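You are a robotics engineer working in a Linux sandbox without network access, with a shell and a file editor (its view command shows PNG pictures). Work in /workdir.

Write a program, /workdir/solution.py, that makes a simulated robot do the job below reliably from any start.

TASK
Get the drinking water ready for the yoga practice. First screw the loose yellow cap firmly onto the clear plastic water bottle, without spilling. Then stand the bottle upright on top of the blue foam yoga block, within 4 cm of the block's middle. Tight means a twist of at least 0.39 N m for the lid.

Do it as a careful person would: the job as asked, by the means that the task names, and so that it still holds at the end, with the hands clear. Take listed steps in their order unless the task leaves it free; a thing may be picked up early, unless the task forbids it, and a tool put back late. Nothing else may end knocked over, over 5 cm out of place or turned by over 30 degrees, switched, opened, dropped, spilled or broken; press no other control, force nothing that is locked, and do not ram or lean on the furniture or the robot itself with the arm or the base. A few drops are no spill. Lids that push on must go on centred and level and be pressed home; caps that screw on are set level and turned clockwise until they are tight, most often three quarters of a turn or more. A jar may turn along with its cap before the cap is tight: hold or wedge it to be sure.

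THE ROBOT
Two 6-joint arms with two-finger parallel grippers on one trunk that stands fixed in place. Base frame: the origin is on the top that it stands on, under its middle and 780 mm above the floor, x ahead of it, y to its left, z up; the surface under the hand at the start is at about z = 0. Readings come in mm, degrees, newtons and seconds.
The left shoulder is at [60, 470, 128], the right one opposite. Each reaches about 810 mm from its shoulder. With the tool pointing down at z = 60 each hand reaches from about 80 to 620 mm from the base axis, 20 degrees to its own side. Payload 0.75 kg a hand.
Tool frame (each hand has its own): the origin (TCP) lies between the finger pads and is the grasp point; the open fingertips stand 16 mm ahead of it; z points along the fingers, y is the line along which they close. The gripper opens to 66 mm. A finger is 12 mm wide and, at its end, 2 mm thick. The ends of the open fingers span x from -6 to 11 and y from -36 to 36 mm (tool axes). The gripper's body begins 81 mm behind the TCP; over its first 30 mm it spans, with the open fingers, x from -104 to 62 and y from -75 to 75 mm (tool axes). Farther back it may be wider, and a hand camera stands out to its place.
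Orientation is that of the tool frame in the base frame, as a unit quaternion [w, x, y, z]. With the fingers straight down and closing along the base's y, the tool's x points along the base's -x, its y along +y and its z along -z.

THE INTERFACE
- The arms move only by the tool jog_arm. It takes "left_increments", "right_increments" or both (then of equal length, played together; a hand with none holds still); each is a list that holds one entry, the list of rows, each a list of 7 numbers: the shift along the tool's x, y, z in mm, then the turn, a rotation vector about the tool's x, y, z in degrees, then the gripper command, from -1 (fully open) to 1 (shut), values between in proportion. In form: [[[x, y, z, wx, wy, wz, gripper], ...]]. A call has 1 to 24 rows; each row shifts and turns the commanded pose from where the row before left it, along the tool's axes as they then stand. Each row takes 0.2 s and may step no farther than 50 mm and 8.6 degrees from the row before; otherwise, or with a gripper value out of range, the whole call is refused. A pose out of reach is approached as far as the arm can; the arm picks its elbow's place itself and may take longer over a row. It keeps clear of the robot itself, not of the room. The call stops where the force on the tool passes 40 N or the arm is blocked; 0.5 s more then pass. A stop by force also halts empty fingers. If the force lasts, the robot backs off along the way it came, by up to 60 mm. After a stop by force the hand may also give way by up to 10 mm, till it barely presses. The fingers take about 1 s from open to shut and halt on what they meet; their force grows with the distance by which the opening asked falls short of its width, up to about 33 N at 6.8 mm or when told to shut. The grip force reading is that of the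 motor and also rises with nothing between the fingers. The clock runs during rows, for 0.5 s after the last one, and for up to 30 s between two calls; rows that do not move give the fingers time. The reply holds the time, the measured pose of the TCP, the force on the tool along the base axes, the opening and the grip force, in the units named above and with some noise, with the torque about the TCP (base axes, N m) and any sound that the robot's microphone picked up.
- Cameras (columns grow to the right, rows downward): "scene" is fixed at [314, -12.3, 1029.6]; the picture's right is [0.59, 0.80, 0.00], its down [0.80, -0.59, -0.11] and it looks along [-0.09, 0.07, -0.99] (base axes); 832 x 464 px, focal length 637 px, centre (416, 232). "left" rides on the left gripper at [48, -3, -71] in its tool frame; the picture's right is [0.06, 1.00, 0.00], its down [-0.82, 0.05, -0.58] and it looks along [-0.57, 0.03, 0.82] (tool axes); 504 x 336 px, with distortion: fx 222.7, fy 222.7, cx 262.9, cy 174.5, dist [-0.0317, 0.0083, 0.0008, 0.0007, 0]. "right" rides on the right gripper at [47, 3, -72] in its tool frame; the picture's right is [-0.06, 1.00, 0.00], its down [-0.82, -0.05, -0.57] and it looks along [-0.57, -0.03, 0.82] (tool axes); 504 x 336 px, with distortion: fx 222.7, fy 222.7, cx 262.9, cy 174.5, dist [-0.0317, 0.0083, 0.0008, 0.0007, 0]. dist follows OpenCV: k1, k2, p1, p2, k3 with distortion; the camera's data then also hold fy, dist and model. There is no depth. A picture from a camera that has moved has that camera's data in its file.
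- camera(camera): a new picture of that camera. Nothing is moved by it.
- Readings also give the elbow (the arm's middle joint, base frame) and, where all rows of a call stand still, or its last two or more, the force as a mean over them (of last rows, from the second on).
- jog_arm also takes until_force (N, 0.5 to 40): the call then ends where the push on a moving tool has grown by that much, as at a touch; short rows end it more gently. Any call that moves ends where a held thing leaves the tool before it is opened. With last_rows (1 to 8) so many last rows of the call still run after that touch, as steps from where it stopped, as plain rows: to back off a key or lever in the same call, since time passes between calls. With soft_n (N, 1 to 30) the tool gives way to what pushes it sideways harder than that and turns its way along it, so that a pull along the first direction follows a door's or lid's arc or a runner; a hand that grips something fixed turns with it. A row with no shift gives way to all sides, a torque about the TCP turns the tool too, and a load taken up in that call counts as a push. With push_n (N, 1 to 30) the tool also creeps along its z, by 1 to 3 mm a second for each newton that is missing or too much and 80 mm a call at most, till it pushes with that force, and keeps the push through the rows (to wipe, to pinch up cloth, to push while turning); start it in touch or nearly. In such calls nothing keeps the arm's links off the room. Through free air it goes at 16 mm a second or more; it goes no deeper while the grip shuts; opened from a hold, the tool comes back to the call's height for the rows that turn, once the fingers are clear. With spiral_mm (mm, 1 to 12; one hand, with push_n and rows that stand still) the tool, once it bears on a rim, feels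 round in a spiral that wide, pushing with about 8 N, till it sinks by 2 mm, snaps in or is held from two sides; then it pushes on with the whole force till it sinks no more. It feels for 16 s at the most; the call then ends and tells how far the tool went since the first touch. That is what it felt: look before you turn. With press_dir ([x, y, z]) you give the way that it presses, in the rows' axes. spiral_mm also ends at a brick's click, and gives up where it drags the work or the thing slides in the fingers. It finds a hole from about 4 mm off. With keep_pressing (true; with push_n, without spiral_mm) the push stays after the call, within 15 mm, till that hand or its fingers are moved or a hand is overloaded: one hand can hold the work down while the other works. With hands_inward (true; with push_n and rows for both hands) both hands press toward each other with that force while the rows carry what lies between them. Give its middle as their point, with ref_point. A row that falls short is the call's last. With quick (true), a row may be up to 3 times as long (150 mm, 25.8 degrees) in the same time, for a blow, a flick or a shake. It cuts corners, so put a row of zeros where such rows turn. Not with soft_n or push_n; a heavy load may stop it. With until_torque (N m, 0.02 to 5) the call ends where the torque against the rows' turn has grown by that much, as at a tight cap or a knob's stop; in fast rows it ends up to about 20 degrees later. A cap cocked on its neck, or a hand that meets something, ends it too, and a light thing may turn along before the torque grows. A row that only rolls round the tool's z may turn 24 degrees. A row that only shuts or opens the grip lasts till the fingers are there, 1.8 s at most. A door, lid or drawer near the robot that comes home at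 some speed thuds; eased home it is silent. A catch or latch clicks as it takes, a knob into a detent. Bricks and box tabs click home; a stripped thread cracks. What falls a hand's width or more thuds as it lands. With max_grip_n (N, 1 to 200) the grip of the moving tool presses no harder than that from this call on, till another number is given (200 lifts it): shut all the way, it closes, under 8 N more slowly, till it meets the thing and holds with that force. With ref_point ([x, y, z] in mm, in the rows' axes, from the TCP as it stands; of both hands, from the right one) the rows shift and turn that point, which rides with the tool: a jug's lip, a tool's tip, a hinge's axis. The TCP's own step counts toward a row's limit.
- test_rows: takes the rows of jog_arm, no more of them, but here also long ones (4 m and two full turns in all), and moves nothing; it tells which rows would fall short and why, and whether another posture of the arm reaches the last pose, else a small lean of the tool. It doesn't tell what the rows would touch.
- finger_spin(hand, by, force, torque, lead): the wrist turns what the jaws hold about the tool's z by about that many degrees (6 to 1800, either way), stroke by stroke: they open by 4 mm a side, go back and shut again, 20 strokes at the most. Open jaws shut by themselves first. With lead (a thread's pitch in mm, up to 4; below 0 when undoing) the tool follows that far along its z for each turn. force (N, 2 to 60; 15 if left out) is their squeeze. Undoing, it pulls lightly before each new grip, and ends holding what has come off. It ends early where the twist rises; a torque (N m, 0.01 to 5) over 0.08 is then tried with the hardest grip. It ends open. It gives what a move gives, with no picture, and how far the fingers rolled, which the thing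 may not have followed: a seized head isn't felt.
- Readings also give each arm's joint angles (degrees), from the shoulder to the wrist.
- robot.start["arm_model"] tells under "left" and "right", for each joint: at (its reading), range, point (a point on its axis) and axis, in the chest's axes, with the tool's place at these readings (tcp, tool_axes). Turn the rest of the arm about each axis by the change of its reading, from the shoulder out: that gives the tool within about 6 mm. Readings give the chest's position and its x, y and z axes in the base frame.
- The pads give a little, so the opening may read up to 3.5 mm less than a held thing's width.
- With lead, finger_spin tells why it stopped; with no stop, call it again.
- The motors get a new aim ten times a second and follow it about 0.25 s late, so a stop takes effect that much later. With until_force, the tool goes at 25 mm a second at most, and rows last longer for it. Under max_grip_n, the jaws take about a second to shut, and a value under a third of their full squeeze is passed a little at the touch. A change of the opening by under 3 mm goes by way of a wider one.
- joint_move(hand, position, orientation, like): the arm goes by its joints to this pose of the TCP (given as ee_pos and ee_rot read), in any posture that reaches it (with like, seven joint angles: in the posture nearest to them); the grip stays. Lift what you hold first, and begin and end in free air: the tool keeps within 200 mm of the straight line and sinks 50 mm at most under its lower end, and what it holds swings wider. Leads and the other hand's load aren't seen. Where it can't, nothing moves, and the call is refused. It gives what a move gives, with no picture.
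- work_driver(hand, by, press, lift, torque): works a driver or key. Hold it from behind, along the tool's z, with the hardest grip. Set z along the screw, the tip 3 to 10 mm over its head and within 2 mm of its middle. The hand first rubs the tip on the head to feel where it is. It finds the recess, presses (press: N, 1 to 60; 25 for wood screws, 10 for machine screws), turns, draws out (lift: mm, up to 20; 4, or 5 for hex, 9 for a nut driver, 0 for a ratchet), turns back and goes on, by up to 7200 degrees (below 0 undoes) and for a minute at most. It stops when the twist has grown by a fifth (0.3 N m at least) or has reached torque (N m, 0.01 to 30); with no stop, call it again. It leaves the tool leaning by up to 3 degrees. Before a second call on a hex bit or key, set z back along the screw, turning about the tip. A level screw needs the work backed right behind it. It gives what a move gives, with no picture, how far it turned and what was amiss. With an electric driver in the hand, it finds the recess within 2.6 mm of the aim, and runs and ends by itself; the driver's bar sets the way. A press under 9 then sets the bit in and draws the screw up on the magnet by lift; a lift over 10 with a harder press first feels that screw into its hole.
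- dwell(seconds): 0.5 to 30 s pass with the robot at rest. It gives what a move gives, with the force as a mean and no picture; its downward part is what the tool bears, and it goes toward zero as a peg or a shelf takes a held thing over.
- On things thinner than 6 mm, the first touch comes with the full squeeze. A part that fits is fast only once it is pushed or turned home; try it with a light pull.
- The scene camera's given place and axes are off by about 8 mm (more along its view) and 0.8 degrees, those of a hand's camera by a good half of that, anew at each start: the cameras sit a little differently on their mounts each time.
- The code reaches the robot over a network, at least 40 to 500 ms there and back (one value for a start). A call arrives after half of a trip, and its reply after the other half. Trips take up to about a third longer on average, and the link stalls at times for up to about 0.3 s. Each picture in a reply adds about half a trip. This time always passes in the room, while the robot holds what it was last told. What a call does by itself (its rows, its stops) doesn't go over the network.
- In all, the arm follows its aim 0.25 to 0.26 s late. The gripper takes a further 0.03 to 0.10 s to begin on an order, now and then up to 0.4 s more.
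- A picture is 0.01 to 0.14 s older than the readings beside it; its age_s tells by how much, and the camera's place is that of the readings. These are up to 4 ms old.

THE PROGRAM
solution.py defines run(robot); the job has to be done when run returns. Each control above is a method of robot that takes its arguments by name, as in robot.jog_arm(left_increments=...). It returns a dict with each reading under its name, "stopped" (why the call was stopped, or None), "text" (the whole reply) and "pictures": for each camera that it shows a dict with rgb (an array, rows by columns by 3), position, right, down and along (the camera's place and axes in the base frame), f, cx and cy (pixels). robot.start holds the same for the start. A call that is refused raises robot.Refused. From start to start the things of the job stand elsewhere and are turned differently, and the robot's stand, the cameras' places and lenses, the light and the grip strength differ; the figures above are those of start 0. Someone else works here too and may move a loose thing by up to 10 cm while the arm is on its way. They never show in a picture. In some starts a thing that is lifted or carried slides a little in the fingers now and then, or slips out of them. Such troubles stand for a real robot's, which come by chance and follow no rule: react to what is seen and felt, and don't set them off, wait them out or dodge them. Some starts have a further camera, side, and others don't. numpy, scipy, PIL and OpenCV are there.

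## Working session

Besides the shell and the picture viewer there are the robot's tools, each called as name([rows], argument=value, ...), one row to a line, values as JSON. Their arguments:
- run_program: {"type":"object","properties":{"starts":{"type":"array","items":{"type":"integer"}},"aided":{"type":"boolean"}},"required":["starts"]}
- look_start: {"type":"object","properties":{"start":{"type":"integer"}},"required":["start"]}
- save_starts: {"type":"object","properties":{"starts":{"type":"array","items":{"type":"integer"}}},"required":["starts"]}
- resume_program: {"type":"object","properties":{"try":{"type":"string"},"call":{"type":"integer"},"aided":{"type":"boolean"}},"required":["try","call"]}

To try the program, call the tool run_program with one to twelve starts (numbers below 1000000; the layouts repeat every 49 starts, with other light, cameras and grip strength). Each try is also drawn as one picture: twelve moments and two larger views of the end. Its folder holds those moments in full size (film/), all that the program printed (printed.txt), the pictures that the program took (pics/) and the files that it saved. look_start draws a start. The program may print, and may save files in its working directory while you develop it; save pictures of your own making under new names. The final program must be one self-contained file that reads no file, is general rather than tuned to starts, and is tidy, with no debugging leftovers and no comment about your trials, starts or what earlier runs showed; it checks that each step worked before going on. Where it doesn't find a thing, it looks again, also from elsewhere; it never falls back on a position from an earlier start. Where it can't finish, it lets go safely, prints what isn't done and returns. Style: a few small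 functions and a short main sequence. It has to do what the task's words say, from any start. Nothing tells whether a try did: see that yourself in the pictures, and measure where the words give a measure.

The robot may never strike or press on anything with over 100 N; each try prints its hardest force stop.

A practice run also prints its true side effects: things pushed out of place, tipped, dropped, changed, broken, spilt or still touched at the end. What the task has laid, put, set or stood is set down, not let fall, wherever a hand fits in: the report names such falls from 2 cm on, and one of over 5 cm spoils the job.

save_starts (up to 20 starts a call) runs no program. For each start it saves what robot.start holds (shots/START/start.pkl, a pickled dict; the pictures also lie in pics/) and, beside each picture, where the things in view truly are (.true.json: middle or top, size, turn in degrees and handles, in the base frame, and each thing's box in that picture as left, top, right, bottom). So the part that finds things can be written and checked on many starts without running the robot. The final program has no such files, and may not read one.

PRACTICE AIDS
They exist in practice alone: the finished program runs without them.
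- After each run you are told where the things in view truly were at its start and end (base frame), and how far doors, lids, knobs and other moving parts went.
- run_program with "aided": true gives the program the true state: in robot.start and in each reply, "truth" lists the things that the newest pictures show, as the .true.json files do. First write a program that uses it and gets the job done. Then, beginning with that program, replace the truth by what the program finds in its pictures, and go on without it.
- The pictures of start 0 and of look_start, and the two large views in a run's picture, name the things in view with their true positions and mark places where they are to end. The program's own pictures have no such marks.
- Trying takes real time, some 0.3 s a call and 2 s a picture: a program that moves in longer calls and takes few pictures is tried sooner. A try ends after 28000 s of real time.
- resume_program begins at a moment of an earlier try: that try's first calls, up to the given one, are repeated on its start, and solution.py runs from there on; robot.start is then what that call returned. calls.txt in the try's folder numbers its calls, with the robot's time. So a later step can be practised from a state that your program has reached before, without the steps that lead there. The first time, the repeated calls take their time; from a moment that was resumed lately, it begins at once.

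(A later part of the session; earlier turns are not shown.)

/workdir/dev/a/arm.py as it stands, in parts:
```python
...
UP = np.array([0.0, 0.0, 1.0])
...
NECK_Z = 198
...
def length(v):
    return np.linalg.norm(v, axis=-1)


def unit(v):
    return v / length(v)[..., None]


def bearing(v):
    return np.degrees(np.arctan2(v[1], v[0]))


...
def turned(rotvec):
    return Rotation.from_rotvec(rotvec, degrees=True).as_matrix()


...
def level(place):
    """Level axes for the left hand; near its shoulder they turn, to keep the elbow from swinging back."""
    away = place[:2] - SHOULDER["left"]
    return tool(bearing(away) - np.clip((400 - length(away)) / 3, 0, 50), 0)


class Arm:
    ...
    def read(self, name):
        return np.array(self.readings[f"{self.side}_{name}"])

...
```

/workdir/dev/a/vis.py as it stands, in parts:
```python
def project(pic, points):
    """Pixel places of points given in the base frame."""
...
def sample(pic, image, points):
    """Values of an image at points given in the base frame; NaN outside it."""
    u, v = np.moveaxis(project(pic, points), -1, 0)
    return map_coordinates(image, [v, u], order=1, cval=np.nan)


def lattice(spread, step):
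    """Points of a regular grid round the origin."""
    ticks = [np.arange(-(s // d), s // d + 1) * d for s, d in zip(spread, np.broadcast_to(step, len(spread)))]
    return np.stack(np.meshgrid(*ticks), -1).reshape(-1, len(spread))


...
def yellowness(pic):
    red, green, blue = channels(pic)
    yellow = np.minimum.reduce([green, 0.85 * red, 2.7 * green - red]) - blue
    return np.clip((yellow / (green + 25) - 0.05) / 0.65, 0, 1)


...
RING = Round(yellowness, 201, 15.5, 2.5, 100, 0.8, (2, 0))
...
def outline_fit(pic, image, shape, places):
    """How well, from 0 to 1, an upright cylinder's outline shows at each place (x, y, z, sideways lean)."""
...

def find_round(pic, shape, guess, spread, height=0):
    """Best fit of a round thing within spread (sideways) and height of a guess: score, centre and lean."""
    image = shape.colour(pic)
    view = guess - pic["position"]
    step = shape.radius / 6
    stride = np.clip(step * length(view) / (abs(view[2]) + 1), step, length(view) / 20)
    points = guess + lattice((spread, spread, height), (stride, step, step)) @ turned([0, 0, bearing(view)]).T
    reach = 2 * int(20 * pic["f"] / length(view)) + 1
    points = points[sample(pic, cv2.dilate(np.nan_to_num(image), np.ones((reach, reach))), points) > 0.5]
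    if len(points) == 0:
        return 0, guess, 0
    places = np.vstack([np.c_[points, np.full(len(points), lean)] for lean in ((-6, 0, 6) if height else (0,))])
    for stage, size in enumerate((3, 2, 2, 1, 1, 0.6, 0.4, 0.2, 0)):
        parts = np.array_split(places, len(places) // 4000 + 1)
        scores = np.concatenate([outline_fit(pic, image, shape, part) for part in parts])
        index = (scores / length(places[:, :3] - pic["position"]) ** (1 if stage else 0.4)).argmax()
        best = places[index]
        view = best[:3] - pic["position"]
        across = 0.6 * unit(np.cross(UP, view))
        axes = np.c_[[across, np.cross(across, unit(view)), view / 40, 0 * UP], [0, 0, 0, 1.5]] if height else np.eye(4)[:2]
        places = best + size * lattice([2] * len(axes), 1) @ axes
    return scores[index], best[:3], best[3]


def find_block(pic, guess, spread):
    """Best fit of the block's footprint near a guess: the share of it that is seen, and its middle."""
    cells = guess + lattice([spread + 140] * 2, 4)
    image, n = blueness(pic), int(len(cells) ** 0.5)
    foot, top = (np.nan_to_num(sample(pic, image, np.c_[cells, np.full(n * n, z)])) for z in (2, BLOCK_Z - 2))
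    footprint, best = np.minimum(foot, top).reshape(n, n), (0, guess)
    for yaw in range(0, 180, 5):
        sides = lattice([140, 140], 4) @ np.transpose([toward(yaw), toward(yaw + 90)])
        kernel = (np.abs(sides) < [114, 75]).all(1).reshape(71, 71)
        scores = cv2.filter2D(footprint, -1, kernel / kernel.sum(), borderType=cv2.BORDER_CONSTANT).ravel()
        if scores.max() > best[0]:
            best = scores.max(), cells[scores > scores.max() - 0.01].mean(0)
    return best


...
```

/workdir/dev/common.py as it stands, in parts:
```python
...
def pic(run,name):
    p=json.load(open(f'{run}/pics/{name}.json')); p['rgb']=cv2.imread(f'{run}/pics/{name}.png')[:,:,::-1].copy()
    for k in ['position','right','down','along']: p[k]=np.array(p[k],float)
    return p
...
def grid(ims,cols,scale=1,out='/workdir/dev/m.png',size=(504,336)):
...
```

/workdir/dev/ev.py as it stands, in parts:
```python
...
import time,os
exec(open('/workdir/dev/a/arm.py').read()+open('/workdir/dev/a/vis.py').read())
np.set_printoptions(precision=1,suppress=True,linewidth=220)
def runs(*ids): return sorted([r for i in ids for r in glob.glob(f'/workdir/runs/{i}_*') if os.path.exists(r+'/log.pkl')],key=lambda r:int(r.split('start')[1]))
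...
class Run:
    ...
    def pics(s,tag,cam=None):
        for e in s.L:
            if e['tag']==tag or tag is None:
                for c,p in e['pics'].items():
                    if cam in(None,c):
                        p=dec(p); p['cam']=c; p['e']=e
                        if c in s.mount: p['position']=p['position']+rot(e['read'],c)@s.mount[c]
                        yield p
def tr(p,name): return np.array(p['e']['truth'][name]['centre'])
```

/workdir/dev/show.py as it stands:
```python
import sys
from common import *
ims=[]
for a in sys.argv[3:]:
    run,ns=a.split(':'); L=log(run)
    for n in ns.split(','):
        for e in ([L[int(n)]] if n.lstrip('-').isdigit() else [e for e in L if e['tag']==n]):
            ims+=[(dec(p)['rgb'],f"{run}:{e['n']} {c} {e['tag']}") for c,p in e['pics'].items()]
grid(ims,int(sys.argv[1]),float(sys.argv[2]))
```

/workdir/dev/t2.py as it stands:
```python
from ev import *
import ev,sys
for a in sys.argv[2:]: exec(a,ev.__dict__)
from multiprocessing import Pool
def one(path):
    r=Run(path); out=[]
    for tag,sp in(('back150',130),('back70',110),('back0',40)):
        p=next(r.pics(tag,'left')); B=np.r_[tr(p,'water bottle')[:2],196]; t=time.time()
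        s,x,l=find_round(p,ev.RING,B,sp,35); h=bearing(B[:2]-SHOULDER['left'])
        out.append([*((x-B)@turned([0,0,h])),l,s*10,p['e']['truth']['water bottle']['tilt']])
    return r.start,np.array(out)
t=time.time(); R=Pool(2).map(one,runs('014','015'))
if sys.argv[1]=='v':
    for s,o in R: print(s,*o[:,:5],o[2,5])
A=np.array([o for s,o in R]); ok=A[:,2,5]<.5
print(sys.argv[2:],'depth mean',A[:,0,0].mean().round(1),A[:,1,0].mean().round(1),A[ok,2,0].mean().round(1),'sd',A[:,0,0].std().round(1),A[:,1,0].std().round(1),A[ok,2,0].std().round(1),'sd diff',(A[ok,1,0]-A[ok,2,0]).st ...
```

```bash
cd /workdir/runs; cut -c1-150 020_start1/notes.txt | sed 's/  */ /g' | head -60
```

```text
3 survey bottle 0.98 [318.1 4.8 75. ] | B [319 6 107] 0/-167 C [ 280 -200 7] 0/-90
4 survey cap 0.99 [ 279.8 -202.2 6.5] | B [319 6 107] 0/-167 C [ 280 -200 7] 0/-90
5 survey block 0.94 [176. 218.] | B [319 6 107] 0/-167 C [ 280 -200 7] 0/-90
6 survey bottle 0.98 [318.1 4.8 75. ] | B [319 6 107] 0/-167 C [ 280 -200 7] 0/-90
8 ring 150 0.91 [302.2 0.4 193.6] lean 0.30 rel [ 1.5 -20.4 150.8] | B [319 6 107] 0/-167 C [ 280 -200 7] 0/-90
10 ring 70 0.86 [304.6 1. 193.9] lean 0.30 rel [ 0.1 3.9 70.1] | B [319 6 107] 0/-167 C [ 280 -200 7] 0/-90
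12 ring 35 0.59 [285.2 28.1 171. ] lean 25.50 rel [22.9 -3.2 1.5] | B [319 6 107] 0/-167 C [ 280 -200 7] 0/-90
12 FAILED the left hand does not see the bottle's neck | B [319 6 107] 0/-167 C [ 280 -200 7] 0/-90
17 down [287.8 29.4 193.6] 2.70 | B [319 6 107] 0/-167 C [ 280 -200 7] 0/-90
22 survey bottle 0.97 [317.9 4.6 75. ] | B [319 6 107] 0/-167 C [ 280 -200 7] 0/-90
23 survey cap 0.99 [ 279.8 -202.2 6.5] | B [319 6 107] 0/-167 C [ 280 -200 7] 0/-90
24 survey block 0.94 [176. 218.] | B [319 6 107] 0/-167 C [ 280 -200 7] 0/-90
25 survey bottle 0.98 [318.3 5.2 75. ] | B [319 6 107] 0/-167 C [ 280 -200 7] 0/-90
27 ring 150 0.91 [302.6 0.3 193.5] lean -0.90 rel [ 2.2 -24.4 149.8] | B [319 6 107] 0/-167 C [ 280 -200 7] 0/-90
29 ring 70 0.86 [304.8 0.8 194.1] lean 1.20 rel [ 0.4 2.6 69.9] | B [319 6 107] 0/-167 C [ 280 -200 7] 0/-90
35 ring 35 0.91 [306.1 1.7 192.9] lean 1.20 rel [ 0.1 2.2 33.5] | B [319 6 107] 0/-167 C [ 280 -200 7] 0/-90
39 ring 0 0.96 [307.6 1.8 191.1] lean 3.30 rel [ 1.2 0.8 -0.1] | B [319 6 107] 0/-167 C [ 280 -200 7] 0/-90
40 survey bottle 0.86 [318.3 5.4 75. ] | B [319 6 107] 0/-167 C [ 280 -200 7] 0/-90
40 spot [-85. -75.] | B [319 6 107] 0/-167 C [ 280 -200 7] 0/-90
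42 height 2.50 0.74 [306.8 0.9 192.4] 25.60 2.70 | B [318 5 107] 1/-168 C [ 280 -200 7] 0/-90
44 height 2.00 0.74 [307.4 0.5 192.3] 25.30 -6.80 | B [318 5 107] 1/-167 C [ 280 -200 7] 0/-90
46 height 3.00 0.70 [306.4 -0.3 192.7] 24.90 -11.20 | B [317 5 107] 1/-168 C [ 280 -200 7] 0/-90
48 height 3.00 0.67 [306.9 -0.4 193.4] 24.50 -16.40 | B [319 5 107] 1/-168 C [ 280 -200 7] 0/-90
50 height 3.00 0.58 [306.9 -0.6 201.7] 24.00 -14.10 | B [320 2 115] 3/-169 C [ 280 -200 7] 0/-90
52 height 2.50 0.58 [301.9 -5. 206.9] 24.00 -13.40 | B [315 -4 120] 4/-169 C [ 280 -200 7] 0/-90
54 height 2.50 0.67 [294.3 -10.8 208.9] 24.00 -14.30 | B [308 -10 122] 4/-171 C [ 280 -200 7] 0/-90
56 height 2.50 0.59 [284.2 -18.5 213.6] 24.00 -10.20 | B [298 -19 127] 4/-172 C [ 280 -200 7] 0/-90
58 height 2.50 0.63 [270.9 -28.3 217.7] 24.00 -4.20 | B [285 -29 131] 4/-174 C [ 280 -200 7] 0/-90
60 height 2.50 0.68 [257.5 -40. 209.6] 24.00 -2.20 | B [271 -40 123] 3/-176 C [ 280 -200 7] 0/-90
62 height 1.50 0.68 [243.2 -53.6 206.6] 24.00 -1.50 | B [256 -53 119] 3/-178 C [ 280 -200 7] 0/-90
64 height 2.50 0.62 [230. -68. 206.2] 23.90 -2.30 | B [243 -68 120] 3/-179 C [ 280 -200 7] 0/-90
66 height 2.00 0.68 [220.6 -74.2 207.1] 23.90 -2.40 | B [234 -75 121] 4/180 C [ 280 -200 7] 0/-90
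73 down [220. -74.9 193.6] 10.80 | B [233 -76 108] 3/179 C [ 280 -200 7] 0/-90
79 ring 35 0.93 [221.7 -82.1 191.2] lean 1.80 rel [-0.2 -0.9 44.1] | B [236 -82 107] 0/179 C [ 280 -200 7] 0/-90
83 ring 35 0.95 [222.5 -83.3 191.4] lean 2.40 rel [ 1.2 0. 35.7] | B [236 -82 107] 0/179 C [ 280 -200 7] 0/-90
86 ring 0 0.98 [224.5 -84.3 190.8] lean 2.40 rel [-0.2 1.2 0.5] | B [236 -82 107] 0/179 C [ 280 -200 7] 0/-90
87 survey bottle 0.71 [232.4 -83.2 75. ] | B [236 -82 107] 0/179 C [ 280 -200 7] 0/-90
87 spot [-10. 10.] | B [236 -82 107] 0/179 C [ 280 -200 7] 0/-90
95 cap 0.94 [ 277.7 -195.7 6.5] [ 279.5 -202.6 171.3] | B [236 -82 107] 0/179 C [ 280 -200 7] 0/-90
98 cap 0.83 [ 277.3 -197.5 6.5] [ 277.5 -195.2 60.3] | B [236 -82 107] 0/179 C [ 280 -200 7] 0/-90
98 lean [-0.4 0.9 0. ] | B [236 -82 107] 0/179 C [ 280 -200 7] 0/-90
103 cap 0.79 [ 277.7 -198.5 6.5] [ 277.5 -197. 40.1] | B [236 -82 107] 0/179 C [ 280 -200 7] 0/-90
106 touch [ 278.5 -198.8 16.5] [0.6 1. 4.3] | B [236 -82 107] 0/179 C [ 280 -200 7] 0/-90
107 capgrip [ 278.3 -199.2 16.4] 30.40 | B [236 -82 107] 0/179 C [ 279 -200 7] 0/-90
111 rest [ 296.9 -353.6 43. ] 30.40 | B [236 -82 107] 0/179 C [ 297 -355 33] 1/-116
112 survey bottle 0.77 [233.8 -83.8 75. ] | B [236 -82 107] 0/179 C [ 297 -355 33] 1/-116
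114 ring 150 0.88 [215.1 -74.7 190.9] lean 0.00 rel [ 2.9 -20.2 137.2] | B [236 -82 107] 0/179 C [ 297 -355 33] 1/-116
117 ring 70 0.89 [222. -85.9 193.2] lean 0.30 rel [-2.1 4.3 80.7] | B [236 -82 107] 0/179 C [ 297 -355 33] 1/-116
119 ring 70 0.87 [222.3 -85.1 192.9] lean 0.60 rel [ 0.4 2.3 69.8] | B [236 -82 107] 0/179 C [ 297 -355 33] 1/-116
121 ring 35 0.96 [222.7 -82.7 191.3] lean 1.20 rel [ 2.3 1. 32.6] | B [236 -82 107] 0/179 C [ 297 -355 33] 1/-116
123 ring 0 0.97 [224.5 -83.9 190.6] lean 0.60 rel [0.2 0.3 1.8] | B [236 -82 107] 0/179 C [ 297 -356 33] 1/-116
124 survey bottle 0.75 [233. -83.6 75. ] | B [236 -82 107] 0/179 C [ 297 -356 33] 1/-116
124 spot [0. 0.] | B [236 -82 107] 0/179 C [ 297 -356 33] 1/-116
133 steady [224.1 -83.7 151.3] 51.40 [-1.7 1.1 11.4] | B [236 -82 107] 0/179 C [ 297 -356 34] 1/-116
137 neck 0.95 [233.1 -80.2 201. ] [ 212.4 -100. 280.9] | B [236 -82 107] 0/179 C [ 214 -102 271] 1/-167
141 neck 0.99 [232.9 -80.2 201. ] [208.9 -97.5 260.1] | B [236 -82 107] 0/179 C [211 -99 250] 0/-167
147 above [233.6 -78.5 233.1] [ 7.1 17. 6.6] | B [237 -82 107] 0/179 C [235 -81 223] 1/-167
 ! 148 jog_arm stopped in row 8 (right hand): it sank and bears again, or is held from two sides; the commanded pose is now the measured one
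150 seated [233. -81.7 222.6] 30.00 | B [236 -82 107] 1/179 C [235 -83 213] 1/-168
152 turn 143.40 [234.4 -81.7 220.6] 0.03 0.07 30.00 51.20 | B [237 -82 107] 0/180 C [237 -83 212] 1/47
```

```bash
cd /workdir/runs; cut -c1-170 020_start0/notes.txt | sed 's/  */ /g' | awk 'NR>22' | grep -v ' ring '
```

```text
53 height 2.50 0.76 [319.7 -12.3 199.4] 24.00 -6.70 | B [308 -23 107] 1/121 C [ 280 -150 7] 0/-90
55 height 2.50 0.72 [319.5 -12. 199.6] 24.30 -9.80 | B [308 -23 107] 1/121 C [ 280 -150 7] 0/-90
57 height 4.00 0.70 [319.3 -11.7 201.1] 24.30 -14.40 | B [308 -23 109] 1/121 C [ 280 -150 7] 0/-90
59 height 2.00 0.68 [320.5 -10.5 208.3] 24.30 -12.80 | B [311 -23 116] 2/122 C [ 280 -150 7] 0/-90
61 height 2.00 0.76 [319.7 -12. 213.1] 23.20 -15.40 | B [309 -25 119] 3/120 C [ 280 -150 7] 0/-90
63 height 2.00 0.77 [315.6 -13.2 219.9] 23.20 -13.30 | B [306 -27 125] 3/120 C [ 280 -150 7] 0/-90
65 height 2.00 0.77 [305.9 -15.4 215.5] 23.20 -9.00 | B [296 -28 121] 3/119 C [ 280 -150 7] 0/-90
67 height 2.00 0.71 [292.3 -17.3 212.4] 23.20 -8.80 | B [281 -29 118] 2/117 C [ 280 -150 7] 0/-90
69 height 2.00 0.71 [276.1 -20.5 212.6] 23.20 -9.00 | B [265 -32 118] 2/116 C [ 280 -150 7] 0/-90
71 height 2.00 0.76 [258.5 -23.9 215. ] 23.20 -7.70 | B [248 -36 120] 3/114 C [ 280 -150 7] 0/-90
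73 height 1.50 0.74 [238.4 -26.5 213.5] 23.20 -12.30 | B [226 -37 118] 2/111 C [ 280 -150 7] 0/-90
75 height 2.00 0.80 [219.5 -28.5 214.1] 23.20 -13.80 | B [208 -38 119] 2/110 C [ 280 -150 7] 0/-90
77 height 3.00 0.77 [198.6 -31.6 211.3] 23.20 -9.00 | B [186 -40 116] 2/107 C [ 280 -150 7] 0/-90
85 down [199.4 -33.3 202.1] 9.10 | B [187 -41 107] 1/107 C [ 280 -150 7] 0/-90
94 survey bottle 0.70 [196.4 -49.8 75. ] | B [187 -42 107] 0/107 C [ 280 -150 7] 0/-90
94 spot [ 0. -5.] | B [187 -42 107] 0/107 C [ 280 -150 7] 0/-90
104 cap 0.94 [ 283.6 -146.6 6.5] [ 293.6 -162.5 171.5] | B [187 -42 107] 0/107 C [ 280 -150 7] 0/-90
107 cap 0.91 [ 280.4 -146.2 6.5] [ 284.3 -145.7 61.1] | B [187 -42 107] 0/107 C [ 280 -150 7] 0/-90
107 lean [1.5 0.7 0. ] | B [187 -42 107] 0/107 C [ 280 -150 7] 0/-90
112 cap 0.85 [ 279.1 -145.5 6.5] [ 279.8 -146.5 40.2] | B [187 -42 107] 0/107 C [ 280 -150 7] 0/-90
116 touch [ 278.3 -145.6 16.1] [1.6 2.9 5.3] | B [187 -42 107] 0/107 C [ 280 -150 7] 0/-90
117 capgrip [ 277.3 -146.2 16. ] 30.50 | B [187 -42 107] 0/107 C [ 279 -151 7] 0/-90
121 rest [ 296.5 -354.5 43.9] 30.40 | B [187 -42 107] 0/107 C [ 296 -357 34] 2/-118
122 survey bottle 0.67 [198. -48.3 75. ] | B [187 -42 107] 0/107 C [ 296 -357 34] 2/-118
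145 survey bottle 0.65 [196.4 -49.6 75. ] | B [187 -42 107] 0/107 C [ 295 -358 35] 2/-118
145 spot [ 0. -5.] | B [187 -42 107] 0/107 C [ 295 -358 35] 2/-118
155 steady [199. -33.5 159.4] 51.70 [ 0.8 1.9 13.7] | B [187 -42 107] 0/107 C [ 296 -358 36] 2/-118
165 neck 0.94 [188.4 -39. 201. ] [177.4 -65.6 277.9] | B [187 -42 107] 0/107 C [177 -69 269] 0/-178
168 neck 0.95 [188. -38.2 201. ] [165.8 -59.1 260.5] | B [187 -42 107] 0/107 C [165 -63 251] 1/-178
173 above [188.8 -36.4 242.4] [ 4.6 12.5 8.5] | B [187 -42 107] 0/107 C [189 -40 233] 1/-178
 ! 174 jog_arm stopped in row 8 (right hand): it sank and bears again, or is held from two sides; the commanded pose is now the measured one
176 seated [187.2 -37.2 222.6] 30.40 | B [187 -42 107] 0/107 C [187 -41 213] 0/-178
178 turn 143.50 [186.8 -40.4 220.7] 0.08 -0.10 30.30 51.60 | B [188 -41 107] 0/107 C [188 -41 212] 1/37
 ! 179 jog_arm stopped in row 22 (right hand): the torque grew by the amount asked; the commanded pose is now the measured one
180 turn 267.30 [185.2 -37.6 218.6] -0.42 0.35 30.30 51.60 | B [188 -41 107] 0/107 C [188 -41 210] 0/-87
182 turn 267.70 [185.1 -37.5 218.6] 0.28 -0.09 30.30 51.60 | B [188 -41 107] 0/107 C [188 -41 210] 0/-88
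 ! 183 jog_arm stopped in row 3 (right hand): the torque grew by the amount asked; the commanded pose is now the measured one
184 turn 272.80 [184.2 -36.9 218.6] -0.48 0.41 30.20 51.50 | B [187 -41 107] 0/107 C [187 -41 210] 0/-94
186 turn 272.80 [184.2 -36.8 218.6] 0.24 -0.06 30.20 51.70 | B [187 -41 107] 0/107 C [187 -41 210] 0/-94
 ! 187 jog_arm stopped in row 3 (right hand): the torque grew by the amount asked; the commanded pose is now the measured one
188 turn 276.10 [183. -35.9 218.7] -0.54 0.35 29.80 51.20 | B [186 -41 107] 0/109 C [186 -41 210] 0/-93
190 turn 276.00 [183. -35.8 218.7] 0.21 -0.09 29.80 50.90 | B [186 -41 107] 0/109 C [186 -41 210] 0/-93
 ! 191 jog_arm stopped in row 3 (right hand): the torque grew by the amount asked; the commanded pose is now the measured one
192 turn 284.90 [181.4 -33.7 218.6] -0.48 0.34 29.40 51.10 | B [186 -41 107] 0/110 C [186 -41 210] 0/-92
194 turn 285.00 [181.2 -33.8 218.7] 0.25 -0.19 29.40 51.00 | B [186 -41 107] 0/110 C [185 -41 210] 0/-93
196 turn 286.20 [180.9 -33.6 218.8] 0.71 -0.46 29.40 51.00 | B [185 -41 107] 1/109 C [185 -41 210] 1/-93
198 turn 290.20 [179.7 -32.9 219.2] 0.54 -0.38 28.90 50.70 | B [185 -41 107] 1/109 C [184 -42 210] 1/-93
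200 turn 292.00 [179.6 -32.9 219.3] 0.84 -0.61 28.90 50.50 | B [185 -41 107] 1/109 C [183 -42 210] 1/-95
209 down [197.7 -34.3 161.3] 13.80 | B [185 -40 107] 1/109 C [185 -41 210] 1/-94
214 way 0.99 [194.6 -47.4 211. ] 0.91 [428. 182.] | B [186 -39 107] 0/109 C [186 -39 210] 0/-94 K [409 196 38] 0/-73
217 head 150 1.00 [203.9 -30.8 202.8] lean 0.60 rel [ -5.5 15. 136.3] | B [186 -39 107] 0/109 C [186 -39 210] 0/-94
222 head 70 0.98 [202.9 -37.3 205.4] lean 3.30 rel [-4.4 -2.4 75. ] | B [186 -39 107] 0/109 C [186 -39 210] 0/-94
225 head 35 0.97 [202. -41.2 209. ] lean 13.20 rel [-2.9 -0.9 38.8] | B [186 -39 107] 0/109 C [186 -39 210] 0/-94
227 head 0 0.93 [199.1 -37.5 207.4] lean -33.60 rel [ 1.2 -2.1 -3.6] | B [186 -39 107] 0/109 C [186 -39 210] 0/-94
229 height 17.00 0.85 [202.4 -41.9 208.1] 25.90 3.80 | B [186 -39 107] 0/109 C [187 -39 210] 0/-94
231 height 17.00 0.81 [202.6 -43.5 208.2] 25.90 -5.60 | B [186 -40 107] 1/109 C [187 -40 210] 1/-95
233 height 17.00 0.78 [203.8 -44.7 208.1] 25.80 -11.50 | B [187 -41 107] 1/109 C [189 -42 211] 1/-94
235 height 17.00 0.76 [202.7 -45.2 208.8] 25.90 -14.30 | B [185 -41 108] 1/108 C [187 -42 211] 1/-95
237 height 16.50 0.86 [204.2 -43.5 218.8] 25.90 -13.40 | B [188 -42 117] 1/108 C [189 -41 221] 1/-95
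239 height 18.00 0.87 [207.7 -41.9 225.5] 26.00 -9.60 | B [191 -43 124] 2/109 C [192 -39 228] 2/-94
241 height 17.50 0.89 [214.6 -36.2 224.3] 26.00 -11.60 | B [197 -37 123] 2/110 C [199 -34 227] 2/-94
243 height 18.00 0.87 [222.8 -26.4 223.4] 26.00 -11.40 | B [205 -27 122] 2/111 C [207 -24 226] 2/-92
245 height 18.00 0.89 [234.2 -14.7 219.9] 26.00 -9.20 | B [216 -15 119] 2/113 C [218 -13 223] 2/-90
247 height 18.00 0.78 [247.5 -0.9 223.1] 26.30 -9.70 | B [229 -2 123] 2/114 C [232 1 226] 2/-89
249 height 18.50 0.79 [262.2 14.5 221.8] 26.30 -10.30 | B [244 12 122] 2/117 C [247 15 225] 2/-86
251 height 18.00 0.91 [276.3 27.5 224.5] 26.30 -12.40 | B [258 24 124] 2/119 C [260 28 228] 2/-84
253 height 18.00 0.90 [289.1 43.2 221.2] 26.30 -10.00 | B [271 40 122] 2/121 C [274 43 225] 2/-82
255 height 18.00 0.89 [300.5 54.1 222.4] 26.30 -9.40 | B [282 50 123] 2/123 C [284 53 226] 2/-80
256 height 18.00 0.89 [300.5 54.1 222.4] 26.30 -9.40 | B [282 50 123] 2/123 C [284 53 226] 2/-80
258 height 18.00 0.89 [299.1 56.8 230.2] 26.30 -15.30 | B [281 53 131] 2/123 C [283 56 234] 2/-80
260 height 18.00 0.90 [299.4 57.7 236.8] 26.30 -16.60 | B [280 54 137] 2/123 C [284 57 241] 2/-80
262 height 17.50 0.84 [300.6 59. 247.2] 26.30 -16.80 | B [283 55 148] 2/124 C [285 58 251] 2/-79
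264 height 18.00 0.87 [300.3 58.2 257.2] 26.30 -16.50 | B [283 55 158] 2/124 C [285 57 261] 2/-80
266 height 18.00 0.91 [300. 58.9 266.7] 26.30 -16.30 | B [283 55 167] 2/124 C [285 58 271] 2/-80
268 height 18.00 0.86 [300.1 59. 277.8] 26.00 -15.80 | B [284 55 178] 2/123 C [285 58 282] 2/-80
270 height 18.50 0.93 [300.9 60.6 288.1] 26.00 -16.10 | B [285 57 189] 2/124 C [286 60 292] 2/-79
272 height 18.00 0.86 [301.4 60.6 296.1] 26.00 -16.00 | B [285 57 197] 1/124 C [286 59 300] 1/-79
274 height 19.00 0.86 [304.8 63.2 300.3] 26.00 -15.30 | B [288 60 201] 2/124 C [290 62 305] 2/-79
276 height 18.50 0.92 [312.4 69.5 305.6] 26.00 -4.60 | B [297 65 206] 2/126 C [298 68 310] 2/-77
278 height 18.00 0.86 [322.1 78.1 301.7] 26.00 -4.00 | B [307 74 202] 2/127 C [307 76 306] 2/-76
280 height 18.50 0.93 [334.3 90.5 301. ] 26.20 -4.90 | B [318 85 202] 2/130 C [320 89 305] 2/-73
282 height 19.00 0.90 [348.5 103.2 298.8] 26.20 -6.90 | B [332 97 200] 2/132 C [334 101 304] 2/-71
284 height 19.00 0.97 [362. 116.8 300.7] 26.20 -8.40 | B [347 111 202] 2/135 C [348 114 306] 2/-68
286 height 19.00 0.86 [376.7 130.8 300.6] 26.20 -4.10 | B [361 123 202] 3/137 C [362 127 306] 3/-66
288 height 19.00 0.89 [390.7 144.4 299.7] 26.20 -10.10 | B [375 136 201] 2/139 C [376 140 305] 2/-64
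290 height 19.00 0.87 [405.2 159.6 298.5] 26.20 -6.90 | B [389 151 201] 2/142 C [391 155 304] 2/-61
292 height 19.00 0.96 [419. 175.9 300.1] 26.20 -7.20 | B [404 167 203] 2/145 C [405 171 306] 2/-59
294 height 19.00 0.98 [431.3 188.3 307.3] 26.20 -9.90 | B [418 177 210] 3/147 C [418 183 313] 3/-56
296 height 19.00 0.90 [435.7 189.3 303. ] 25.90 -3.70 | B [422 179 205] 3/147 C [422 183 309] 3/-56
297 way 1.00 [438.7 173.5 303. ] 0.30 [428. 184.] | B [422 179 205] 3/147 C [422 183 309] 3/-56 K [409 196 38] 0/-73
297 over [435.7 189.3 303. ] [-10.7 10.5] | B [422 179 205] 3/147 C [422 183 309] 3/-56 K [409 196 38] 0/-73
298 height 19.00 0.89 [435.7 189.3 303. ] 25.90 -3.70 | B [422 179 206] 3/147 C [422 183 309] 3/-56
300 height 17.50 0.88 [435.3 191.1 298.1] 26.10 -4.00 | B [421 182 200] 2/147 C [421 185 303] 2/-56
302 height 18.00 0.88 [430.5 197.2 294.5] 25.80 -6.50 | B [415 188 197] 2/148 C [416 191 301] 2/-56
304 height 19.50 0.89 [430.5 198.2 295.8] 26.00 -6.60 | B [415 188 199] 2/148 C [416 192 303] 2/-55
306 height 19.50 0.93 [426. 198.7 303.4] 26.00 -4.90 | B [412 188 206] 3/148 C [412 193 309] 3/-56
307 way 1.00 [429. 182.7 303. ] 0.32 [428. 184.] | B [412 188 206] 3/147 C [411 193 309] 3/-56 K [409 196 38] 0/-73
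307 over [426. 198.7 303.4] [-1. 1.3] | B [412 188 206] 3/147 C [411 193 309] 3/-56 K [409 196 38] 0/-73
317 down [425.3 199.2 280.8] 10.10 | B [411 188 183] 3/148 C [411 193 287] 2/-55
319 free | B [411 183 183] 0/148 C [411 183 286] 0/-55
323 way 1.00 [424.9 169.9 287. ] 0.50 [428. 182.] | B [411 183 183] 0/148 C [411 183 286] 0/-55 K [409 196 38] 0/-73
323 end [ 3.1 12.1] | B [411 183 183] 0/148 C [411 183 286] 0/-55 K [409 196 38] 0/-73
328 down [457.7 476.7 386.7] -0.40 | B [411 183 183] 0/148 C [411 183 286] 0/-55
```

```bash
cd /workdir/dev; python3 show.py 3 1 020_start1:12 020_start0:217,225,227,256,77
```

```text
(no output)
```

View /workdir/dev/m.png

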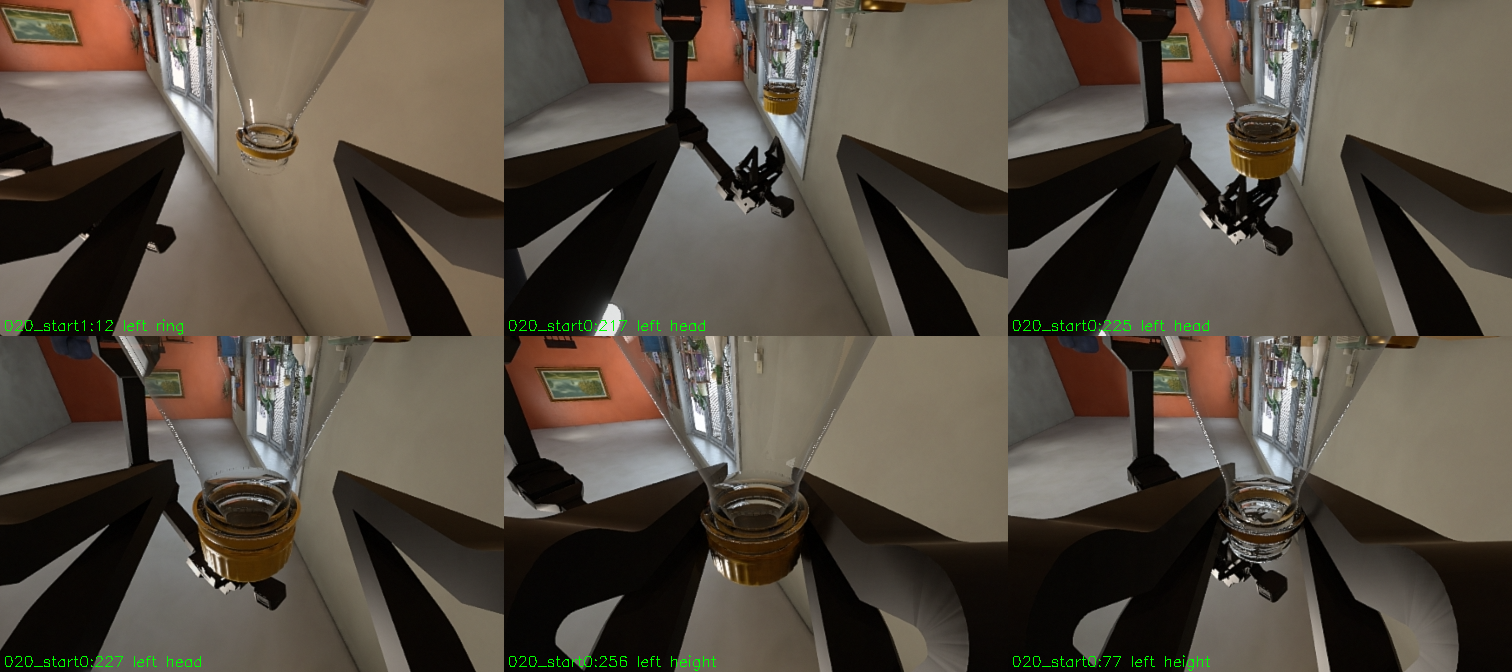

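```bash
cd /workdir/dev; export OMP_NUM_THREADS=1; cat > t8.py <<'E'
from ev import *
import ev
r=Run(runs('020')[1]); 
p=[p for p in r.pics('ring','left') if p['e']['n']==12][0]
g=np.array([304.6,1,196.9]); img=yellowness(p)
best=[]
for lean in(-6,0,6):
    pl=g+lattice((12,8,8),(1,0.7,0.7)); pl=np.c_[pl,np.full(len(pl),lean)]; s=outline_fit(p,img,RING,pl); print(lean,s.max(),pl[s.argmax()])
for k in range(6):
    print(find_round(p,RING,g+np.random.randn(3),25,25))
u,v=project(p,g).astype(int)
grid([(p['rgb'][v-60:v+60,u-90:u+90],''),(255*img[v-60:v+60,u-90:u+90],'')],2)
E
python3 t8.py
```

```text
-6 0.8543763160705566 [305.6   2.4 194.8  -6. ]
0 0.904948890209198 [305.6   1.7 195.5   0. ]
6 0.8577471375465393 [306.6   0.3 196.2   6. ]
(np.float64(0.9169336557388306), array([305.5,   1.8, 195.8]), np.float64(1.4999999999999998))
(np.float64(0.9158534407615662), array([305.4,   2. , 195.6]), np.float64(1.2))
(np.float64(0.9128882884979248), array([305.3,   2.1, 195.5]), np.float64(1.4999999999999998))
(np.float64(0.9095811247825623), array([305. ,   2.5, 195.2]), np.float64(1.5))
(np.float64(0.9161911010742188), array([305.5,   1.9, 195.7]), np.float64(1.2))
(np.float64(0.9153248071670532), array([305.4,   1.9, 195.7]), np.float64(1.4999999999999998))
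```

View /workdir/dev/m.png

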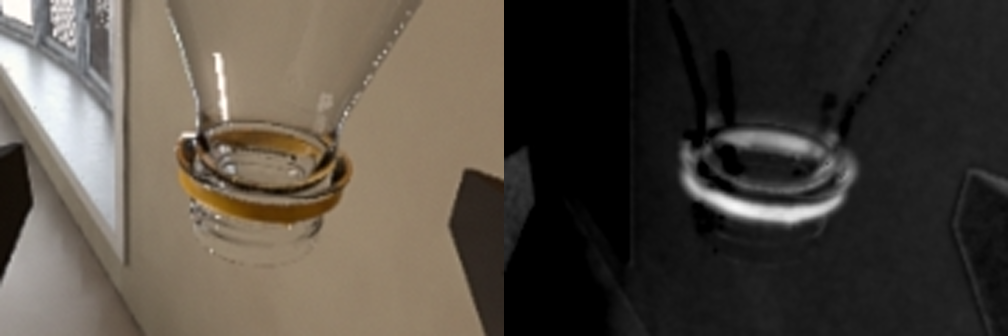

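```bash
cd /workdir/dev; export OMP_NUM_THREADS=1; python3 - <<'E'
s=open('/workdir/dev/a/vis.py').read()
old=s[s.index('def find_round'):s.index('def find_block')]
new='''def refine(pic, image, shape, place, upright):
    """Improves a fit in ever finer steps; of equally good outlines it takes the outermost."""
    for size in (3, 2, 2, 1, 1, 0.6, 0.4, 0.2):
        view = place[:3] - pic["position"]
        across = 0.6 * unit(np.cross(UP, view))
        axes = np.eye(4)[:2] if upright else np.c_[[across, np.cross(across, unit(view)), view / 40, 0 * UP], [0, 0, 0, 1.5]]
        places = place + size * lattice([2] * len(axes), 1) @ axes
        places = places[abs(places[:, 3]) < 10]
        scores = outline_fit(pic, image, shape, places)
        index = (scores / length(places[:, :3] - pic["position"])).argmax()
        place = places[index]
    return scores[index], place[:3], place[3]


def find_round(pic, shape, guess, spread, height=0):
    """Best fit of a round thing within spread (sideways) and height of a guess: score, centre and lean."""
    image = shape.colour(pic)
    view = guess - pic["position"]
    step = shape.radius / 6
    stride = np.clip(step * length(view) / (abs(view[2]) + 1), step, length(view) / 20)
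    points = guess + lattice((spread, spread, height), (stride, step, step)) @ turned([0, 0, bearing(view)]).T
    reach = 2 * int(20 * pic["f"] / length(view)) + 1
    points = points[sample(pic, cv2.dilate(np.nan_to_num(image), np.ones((reach, reach))), points) > 0.5]
    if len(points) == 0:
        return 0, guess, 0
    places = np.vstack([np.c_[points, np.full(len(points), lean)] for lean in ((-6, 0, 6) if height else (0,))])
    scores = np.concatenate([outline_fit(pic, image, shape, part) for part in np.array_split(places, len(places) // 4000 + 1)])
    seeds = places[np.argsort(-scores / length(places[:, :3] - pic["position"]) ** 0.4)[:6]]
    fits = [refine(pic, image, shape, seed, height == 0) for seed in seeds]
    return max(fits, key=lambda fit: fit[0] / length(fit[1] - pic["position"]) ** 0.4)


'''
open('/workdir/dev/a/vis.py','w').write(s.replace(old,new))
E
cat > t9.py <<'E'
from ev import *
import ev,sys
from multiprocessing import Pool
for a in sys.argv[2:]: exec(a,ev.__dict__)
def one(path):
    r=Run(path); out=[]; ref=None; rings={}; heads={}
    ps=[p for p in r.pics(None,'left') if p['e']['tag'] in('ring','head')]
    last={}
    for p in ps:
        tag,a=p['e']['notes'][0]
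        if tr(p,'water bottle')[2]<110: last[tag,a[0]]=p
    o=f'{r.start:2d}'
    for back in(150,70,35,0):
        res={}
        for tag,sh in(('ring',ev.RING),('head',ev.HEAD)):
            if (tag,back) not in last: continue
            p=last[tag,back]; a=p['e']['notes'][0][1]; ax=level(a[2])
            s,x,l=find_round(p,sh,a[2]+(sh.z-NECK_Z)*UP,25,25); res[tag]=(s,(x-np.r_[tr(p,'water bottle')[:2],sh.z])@ax,l)
        if len(res)==2: d=res['head'][1]-res['ring'][1]; o+=f" | {res['ring'][0]:.2f} {res['head'][0]:.2f} up{-d[0]:5.1f} lat{d[1]:5.1f} dep{d[2]:5.1f}"
    return o
print('\n'.join(Pool(2).map(one,runs(*sys.argv[1].split(',')))))
E
time python3 t9.py 020; python3 t9.py 020 "HEAD=HEAD._replace(half_height=9.5,z=209.5)";  python3 t9.py 020 "HEAD=HEAD._replace(arc=120)"; python3 t9.py 020 "HEAD=HEAD._replace(arc=173)"; python3 t2.py q
```

```text
 0 | 0.87 1.00 up  4.7 lat  1.0 dep 13.0 | 0.88 0.98 up  7.2 lat  0.6 dep 14.9 | 0.89 0.90 up  0.8 lat -0.6 dep  1.6 | 1.00 0.82 up  0.3 lat -1.6 dep  0.4
 1 | 0.89 0.97 up  4.2 lat -0.0 dep 13.2 | 0.87 0.99 up  3.3 lat -0.9 dep  5.4 | 0.95 0.94 up -1.2 lat -0.8 dep  0.7 | 0.99 0.84 up -0.9 lat -0.4 dep -0.4
 3 | 0.82 0.99 up  6.5 lat -3.1 dep 21.1 | 0.82 0.98 up  8.1 lat  0.6 dep 18.3 | 0.84 0.94 up  1.2 lat -0.3 dep  1.1 | 0.99 0.85 up  9.8 lat -0.7 dep  7.1
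 0 | 0.87 0.98 up  4.6 lat  1.4 dep 20.8 | 0.88 0.92 up  2.6 lat  0.3 dep 11.8 | 0.89 0.92 up  0.7 lat -0.4 dep  5.0 | 1.00 0.83 up  0.0 lat -1.7 dep  1.9
 1 | 0.89 0.97 up  5.2 lat -0.4 dep 23.1 | 0.87 0.90 up -1.4 lat -0.8 dep  2.2 | 0.95 0.91 up -1.2 lat -0.7 dep  3.6 | 0.99 0.87 up  7.0 lat -0.9 dep  7.3
 3 | 0.82 0.97 up  9.8 lat -4.1 dep 39.2 | 0.82 0.96 up  9.4 lat  0.2 dep 26.0 | 0.84 0.92 up  1.3 lat -0.1 dep  4.5 | 0.99 0.85 up  7.9 lat -0.9 dep  8.2
 0 | 0.87 0.94 up  4.3 lat  1.2 dep 13.1 | 0.88 0.89 up  6.1 lat  0.2 dep 13.2 | 0.89 0.87 up  9.6 lat  0.2 dep 12.1 | 1.00 0.74 up -0.4 lat -1.8 dep -0.3
 1 | 0.89 0.93 up  3.7 lat  0.3 dep 14.6 | 0.87 0.88 up  2.6 lat -1.2 dep  3.6 | 0.95 0.86 up -1.5 lat -0.7 dep  0.2 | 0.99 0.74 up -1.6 lat -0.5 dep -0.7
 3 | 0.82 0.97 up  7.0 lat -3.1 dep 22.3 | 0.82 0.89 up  7.1 lat  0.4 dep 15.0 | 0.84 0.87 up 10.4 lat -0.0 dep 12.4 | 0.99 0.70 up -1.1 lat  0.3 dep -0.7
 0 | 0.87 0.85 up  8.9 lat  1.5 dep 23.9 | 0.88 0.78 up  9.2 lat  0.3 dep 17.1 | 0.89 0.76 up  2.8 lat -1.2 dep  4.4 | 1.00 0.73 up  5.4 lat -0.4 dep  5.2
 1 | 0.89 0.83 up  6.9 lat -0.4 dep 19.6 | 0.87 0.67 up -1.0 lat -0.6 dep -1.5 | 0.95 0.77 up  2.9 lat -0.0 dep  5.5 | 0.99 0.70 up  3.1 lat -2.1 dep  3.2
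 3 | 0.82 0.90 up 10.0 lat -3.8 dep 30.5 | 0.82 0.80 up 10.1 lat -0.3 dep 20.3 | 0.84 0.79 up  3.5 lat  0.2 dep  3.7 | 0.99 0.74 up  3.0 lat  0.3 dep  1.9
[] depth mean -2.7 -3.4 -1.2 sd 5.2 4.3 2.4 sd diff 2.8 lean diff 2.2 2.1 min score 8.3 z -1.0 39 s
real	0m13.318s
user	0m19.248s
sys	0m0.885s
```

```bash
cd /workdir/dev; export OMP_NUM_THREADS=1; for a in "half_height=2.5,z=213.5" "half_height=5,z=211" "half_height=5,z=211,arc=115" "half_height=2.5,z=213.5,arc=110" "half_height=8,z=208,radius=15" "half_height=5,z=211,radius=15"; do echo $a; python3 t9.py 020 "HEAD=HEAD._replace($a)"; done
```

```text
half_height=2.5,z=213.5
 0 | 0.87 1.00 up  1.0 lat  1.1 dep  7.8 | 0.88 1.00 up  2.8 lat  0.4 dep  8.1 | 0.89 1.00 up  1.7 lat -0.3 dep  2.4 | 1.00 0.83 up -0.5 lat -1.5 dep  0.1
 1 | 0.89 1.00 up  0.4 lat -0.0 dep  5.4 | 0.87 1.00 up -2.6 lat -1.2 dep -3.3 | 0.95 1.00 up  0.1 lat -1.1 dep  1.8 | 0.99 0.87 up -1.9 lat -1.0 dep -0.7
 3 | 0.82 1.00 up  1.8 lat -2.6 dep 11.3 | 0.82 1.00 up  3.5 lat  0.4 dep  9.4 | 0.84 1.00 up  1.1 lat -0.4 dep  1.0 | 0.99 0.84 up -0.2 lat  0.1 dep  0.1
half_height=5,z=211
 0 | 0.87 1.00 up  1.2 lat  1.0 dep  8.6 | 0.88 1.00 up  2.7 lat  0.3 dep  7.9 | 0.89 0.99 up  1.2 lat -0.6 dep  2.1 | 1.00 0.78 up  2.9 lat -1.8 dep  1.7
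 1 | 0.89 1.00 up  3.1 lat -0.2 dep 11.4 | 0.87 1.00 up -2.5 lat -1.1 dep -2.7 | 0.95 1.00 up  0.2 lat -0.9 dep  1.9 | 0.99 0.83 up -0.1 lat -1.0 dep -0.0
 3 | 0.82 1.00 up  2.8 lat -2.6 dep 13.2 | 0.82 1.00 up  3.6 lat  0.4 dep  9.6 | 0.84 1.00 up  1.6 lat -0.4 dep  1.3 | 0.99 0.82 up  4.9 lat  0.3 dep  4.5
half_height=5,z=211,arc=115
 0 | 0.87 0.99 up  2.5 lat  1.0 dep 10.1 | 0.88 0.97 up  3.7 lat  0.3 dep  9.1 | 0.89 0.91 up  1.1 lat -0.4 dep  2.0 | 1.00 0.71 up  3.9 lat -1.8 dep  2.4
 1 | 0.89 0.97 up  3.7 lat  0.1 dep 13.4 | 0.87 0.97 up -2.1 lat -1.0 dep -2.5 | 0.95 0.91 up -0.6 lat -0.9 dep  1.4 | 0.99 0.73 up  5.1 lat -1.5 dep  4.1
 3 | 0.82 0.99 up  3.7 lat -2.8 dep 15.5 | 0.82 0.96 up  3.8 lat  0.3 dep  9.9 | 0.84 0.93 up  2.2 lat -0.3 dep  1.6 | 0.99 0.72 up  4.5 lat -0.6 dep  3.1
half_height=2.5,z=213.5,arc=110
 0 | 0.87 0.99 up  0.9 lat  1.0 dep  7.1 | 0.88 0.97 up  2.3 lat  0.4 dep  7.4 | 0.89 0.95 up  1.1 lat -0.4 dep  1.7 | 1.00 0.75 up  0.1 lat -1.5 dep  0.2
 1 | 0.89 1.00 up  0.5 lat -0.0 dep  5.3 | 0.87 0.98 up -2.9 lat -1.2 dep -3.6 | 0.95 0.95 up -0.9 lat -1.1 dep  1.0 | 0.99 0.80 up  0.8 lat -1.3 dep  0.4
 3 | 0.82 0.99 up  1.8 lat -2.6 dep 11.0 | 0.82 0.97 up  3.5 lat  0.4 dep  9.2 | 0.84 0.97 up  0.7 lat -0.4 dep  0.6 | 0.99 0.76 up -1.2 lat -0.0 dep -1.0
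half_height=8,z=208,radius=15
 0 | 0.87 1.00 up  3.1 lat  0.6 dep  7.6 | 0.88 0.98 up  5.7 lat  0.6 dep 11.3 | 0.89 0.92 up -0.9 lat -0.6 dep -1.3 | 1.00 0.83 up -1.0 lat -1.7 dep -1.3
 1 | 0.89 0.97 up  2.6 lat  0.2 dep  7.2 | 0.87 0.93 up -3.4 lat -0.9 dep -6.5 | 0.95 0.95 up -2.7 lat -0.6 dep -2.1 | 0.99 0.84 up -2.5 lat -0.5 dep -2.5
 3 | 0.82 0.99 up  5.1 lat -2.7 dep 15.4 | 0.82 0.98 up  6.5 lat  0.8 dep 14.0 | 0.84 0.94 up -0.7 lat -0.1 dep -2.6 | 0.99 0.88 up  9.0 lat -0.6 dep  5.8
half_height=5,z=211,radius=15
 0 | 0.87 1.00 up -0.8 lat  0.7 dep  2.3 | 0.88 1.00 up  0.5 lat  0.4 dep  3.2 | 0.89 0.99 up -0.9 lat -0.6 dep -1.2 | 1.00 0.78 up  0.4 lat -1.7 dep -0.6
 1 | 0.89 1.00 up  1.6 lat  0.2 dep  5.6 | 0.87 1.00 up -4.6 lat -1.1 dep -7.2 | 0.95 0.99 up -2.1 lat -0.9 dep -1.4 | 0.99 0.84 up -2.1 lat -0.9 dep -2.1
 3 | 0.82 1.00 up  0.7 lat -2.2 dep  5.7 | 0.82 1.00 up  1.5 lat  0.6 dep  4.4 | 0.84 1.00 up -0.7 lat -0.2 dep -2.5 | 0.99 0.79 up  0.0 lat  0.6 dep -0.3
```

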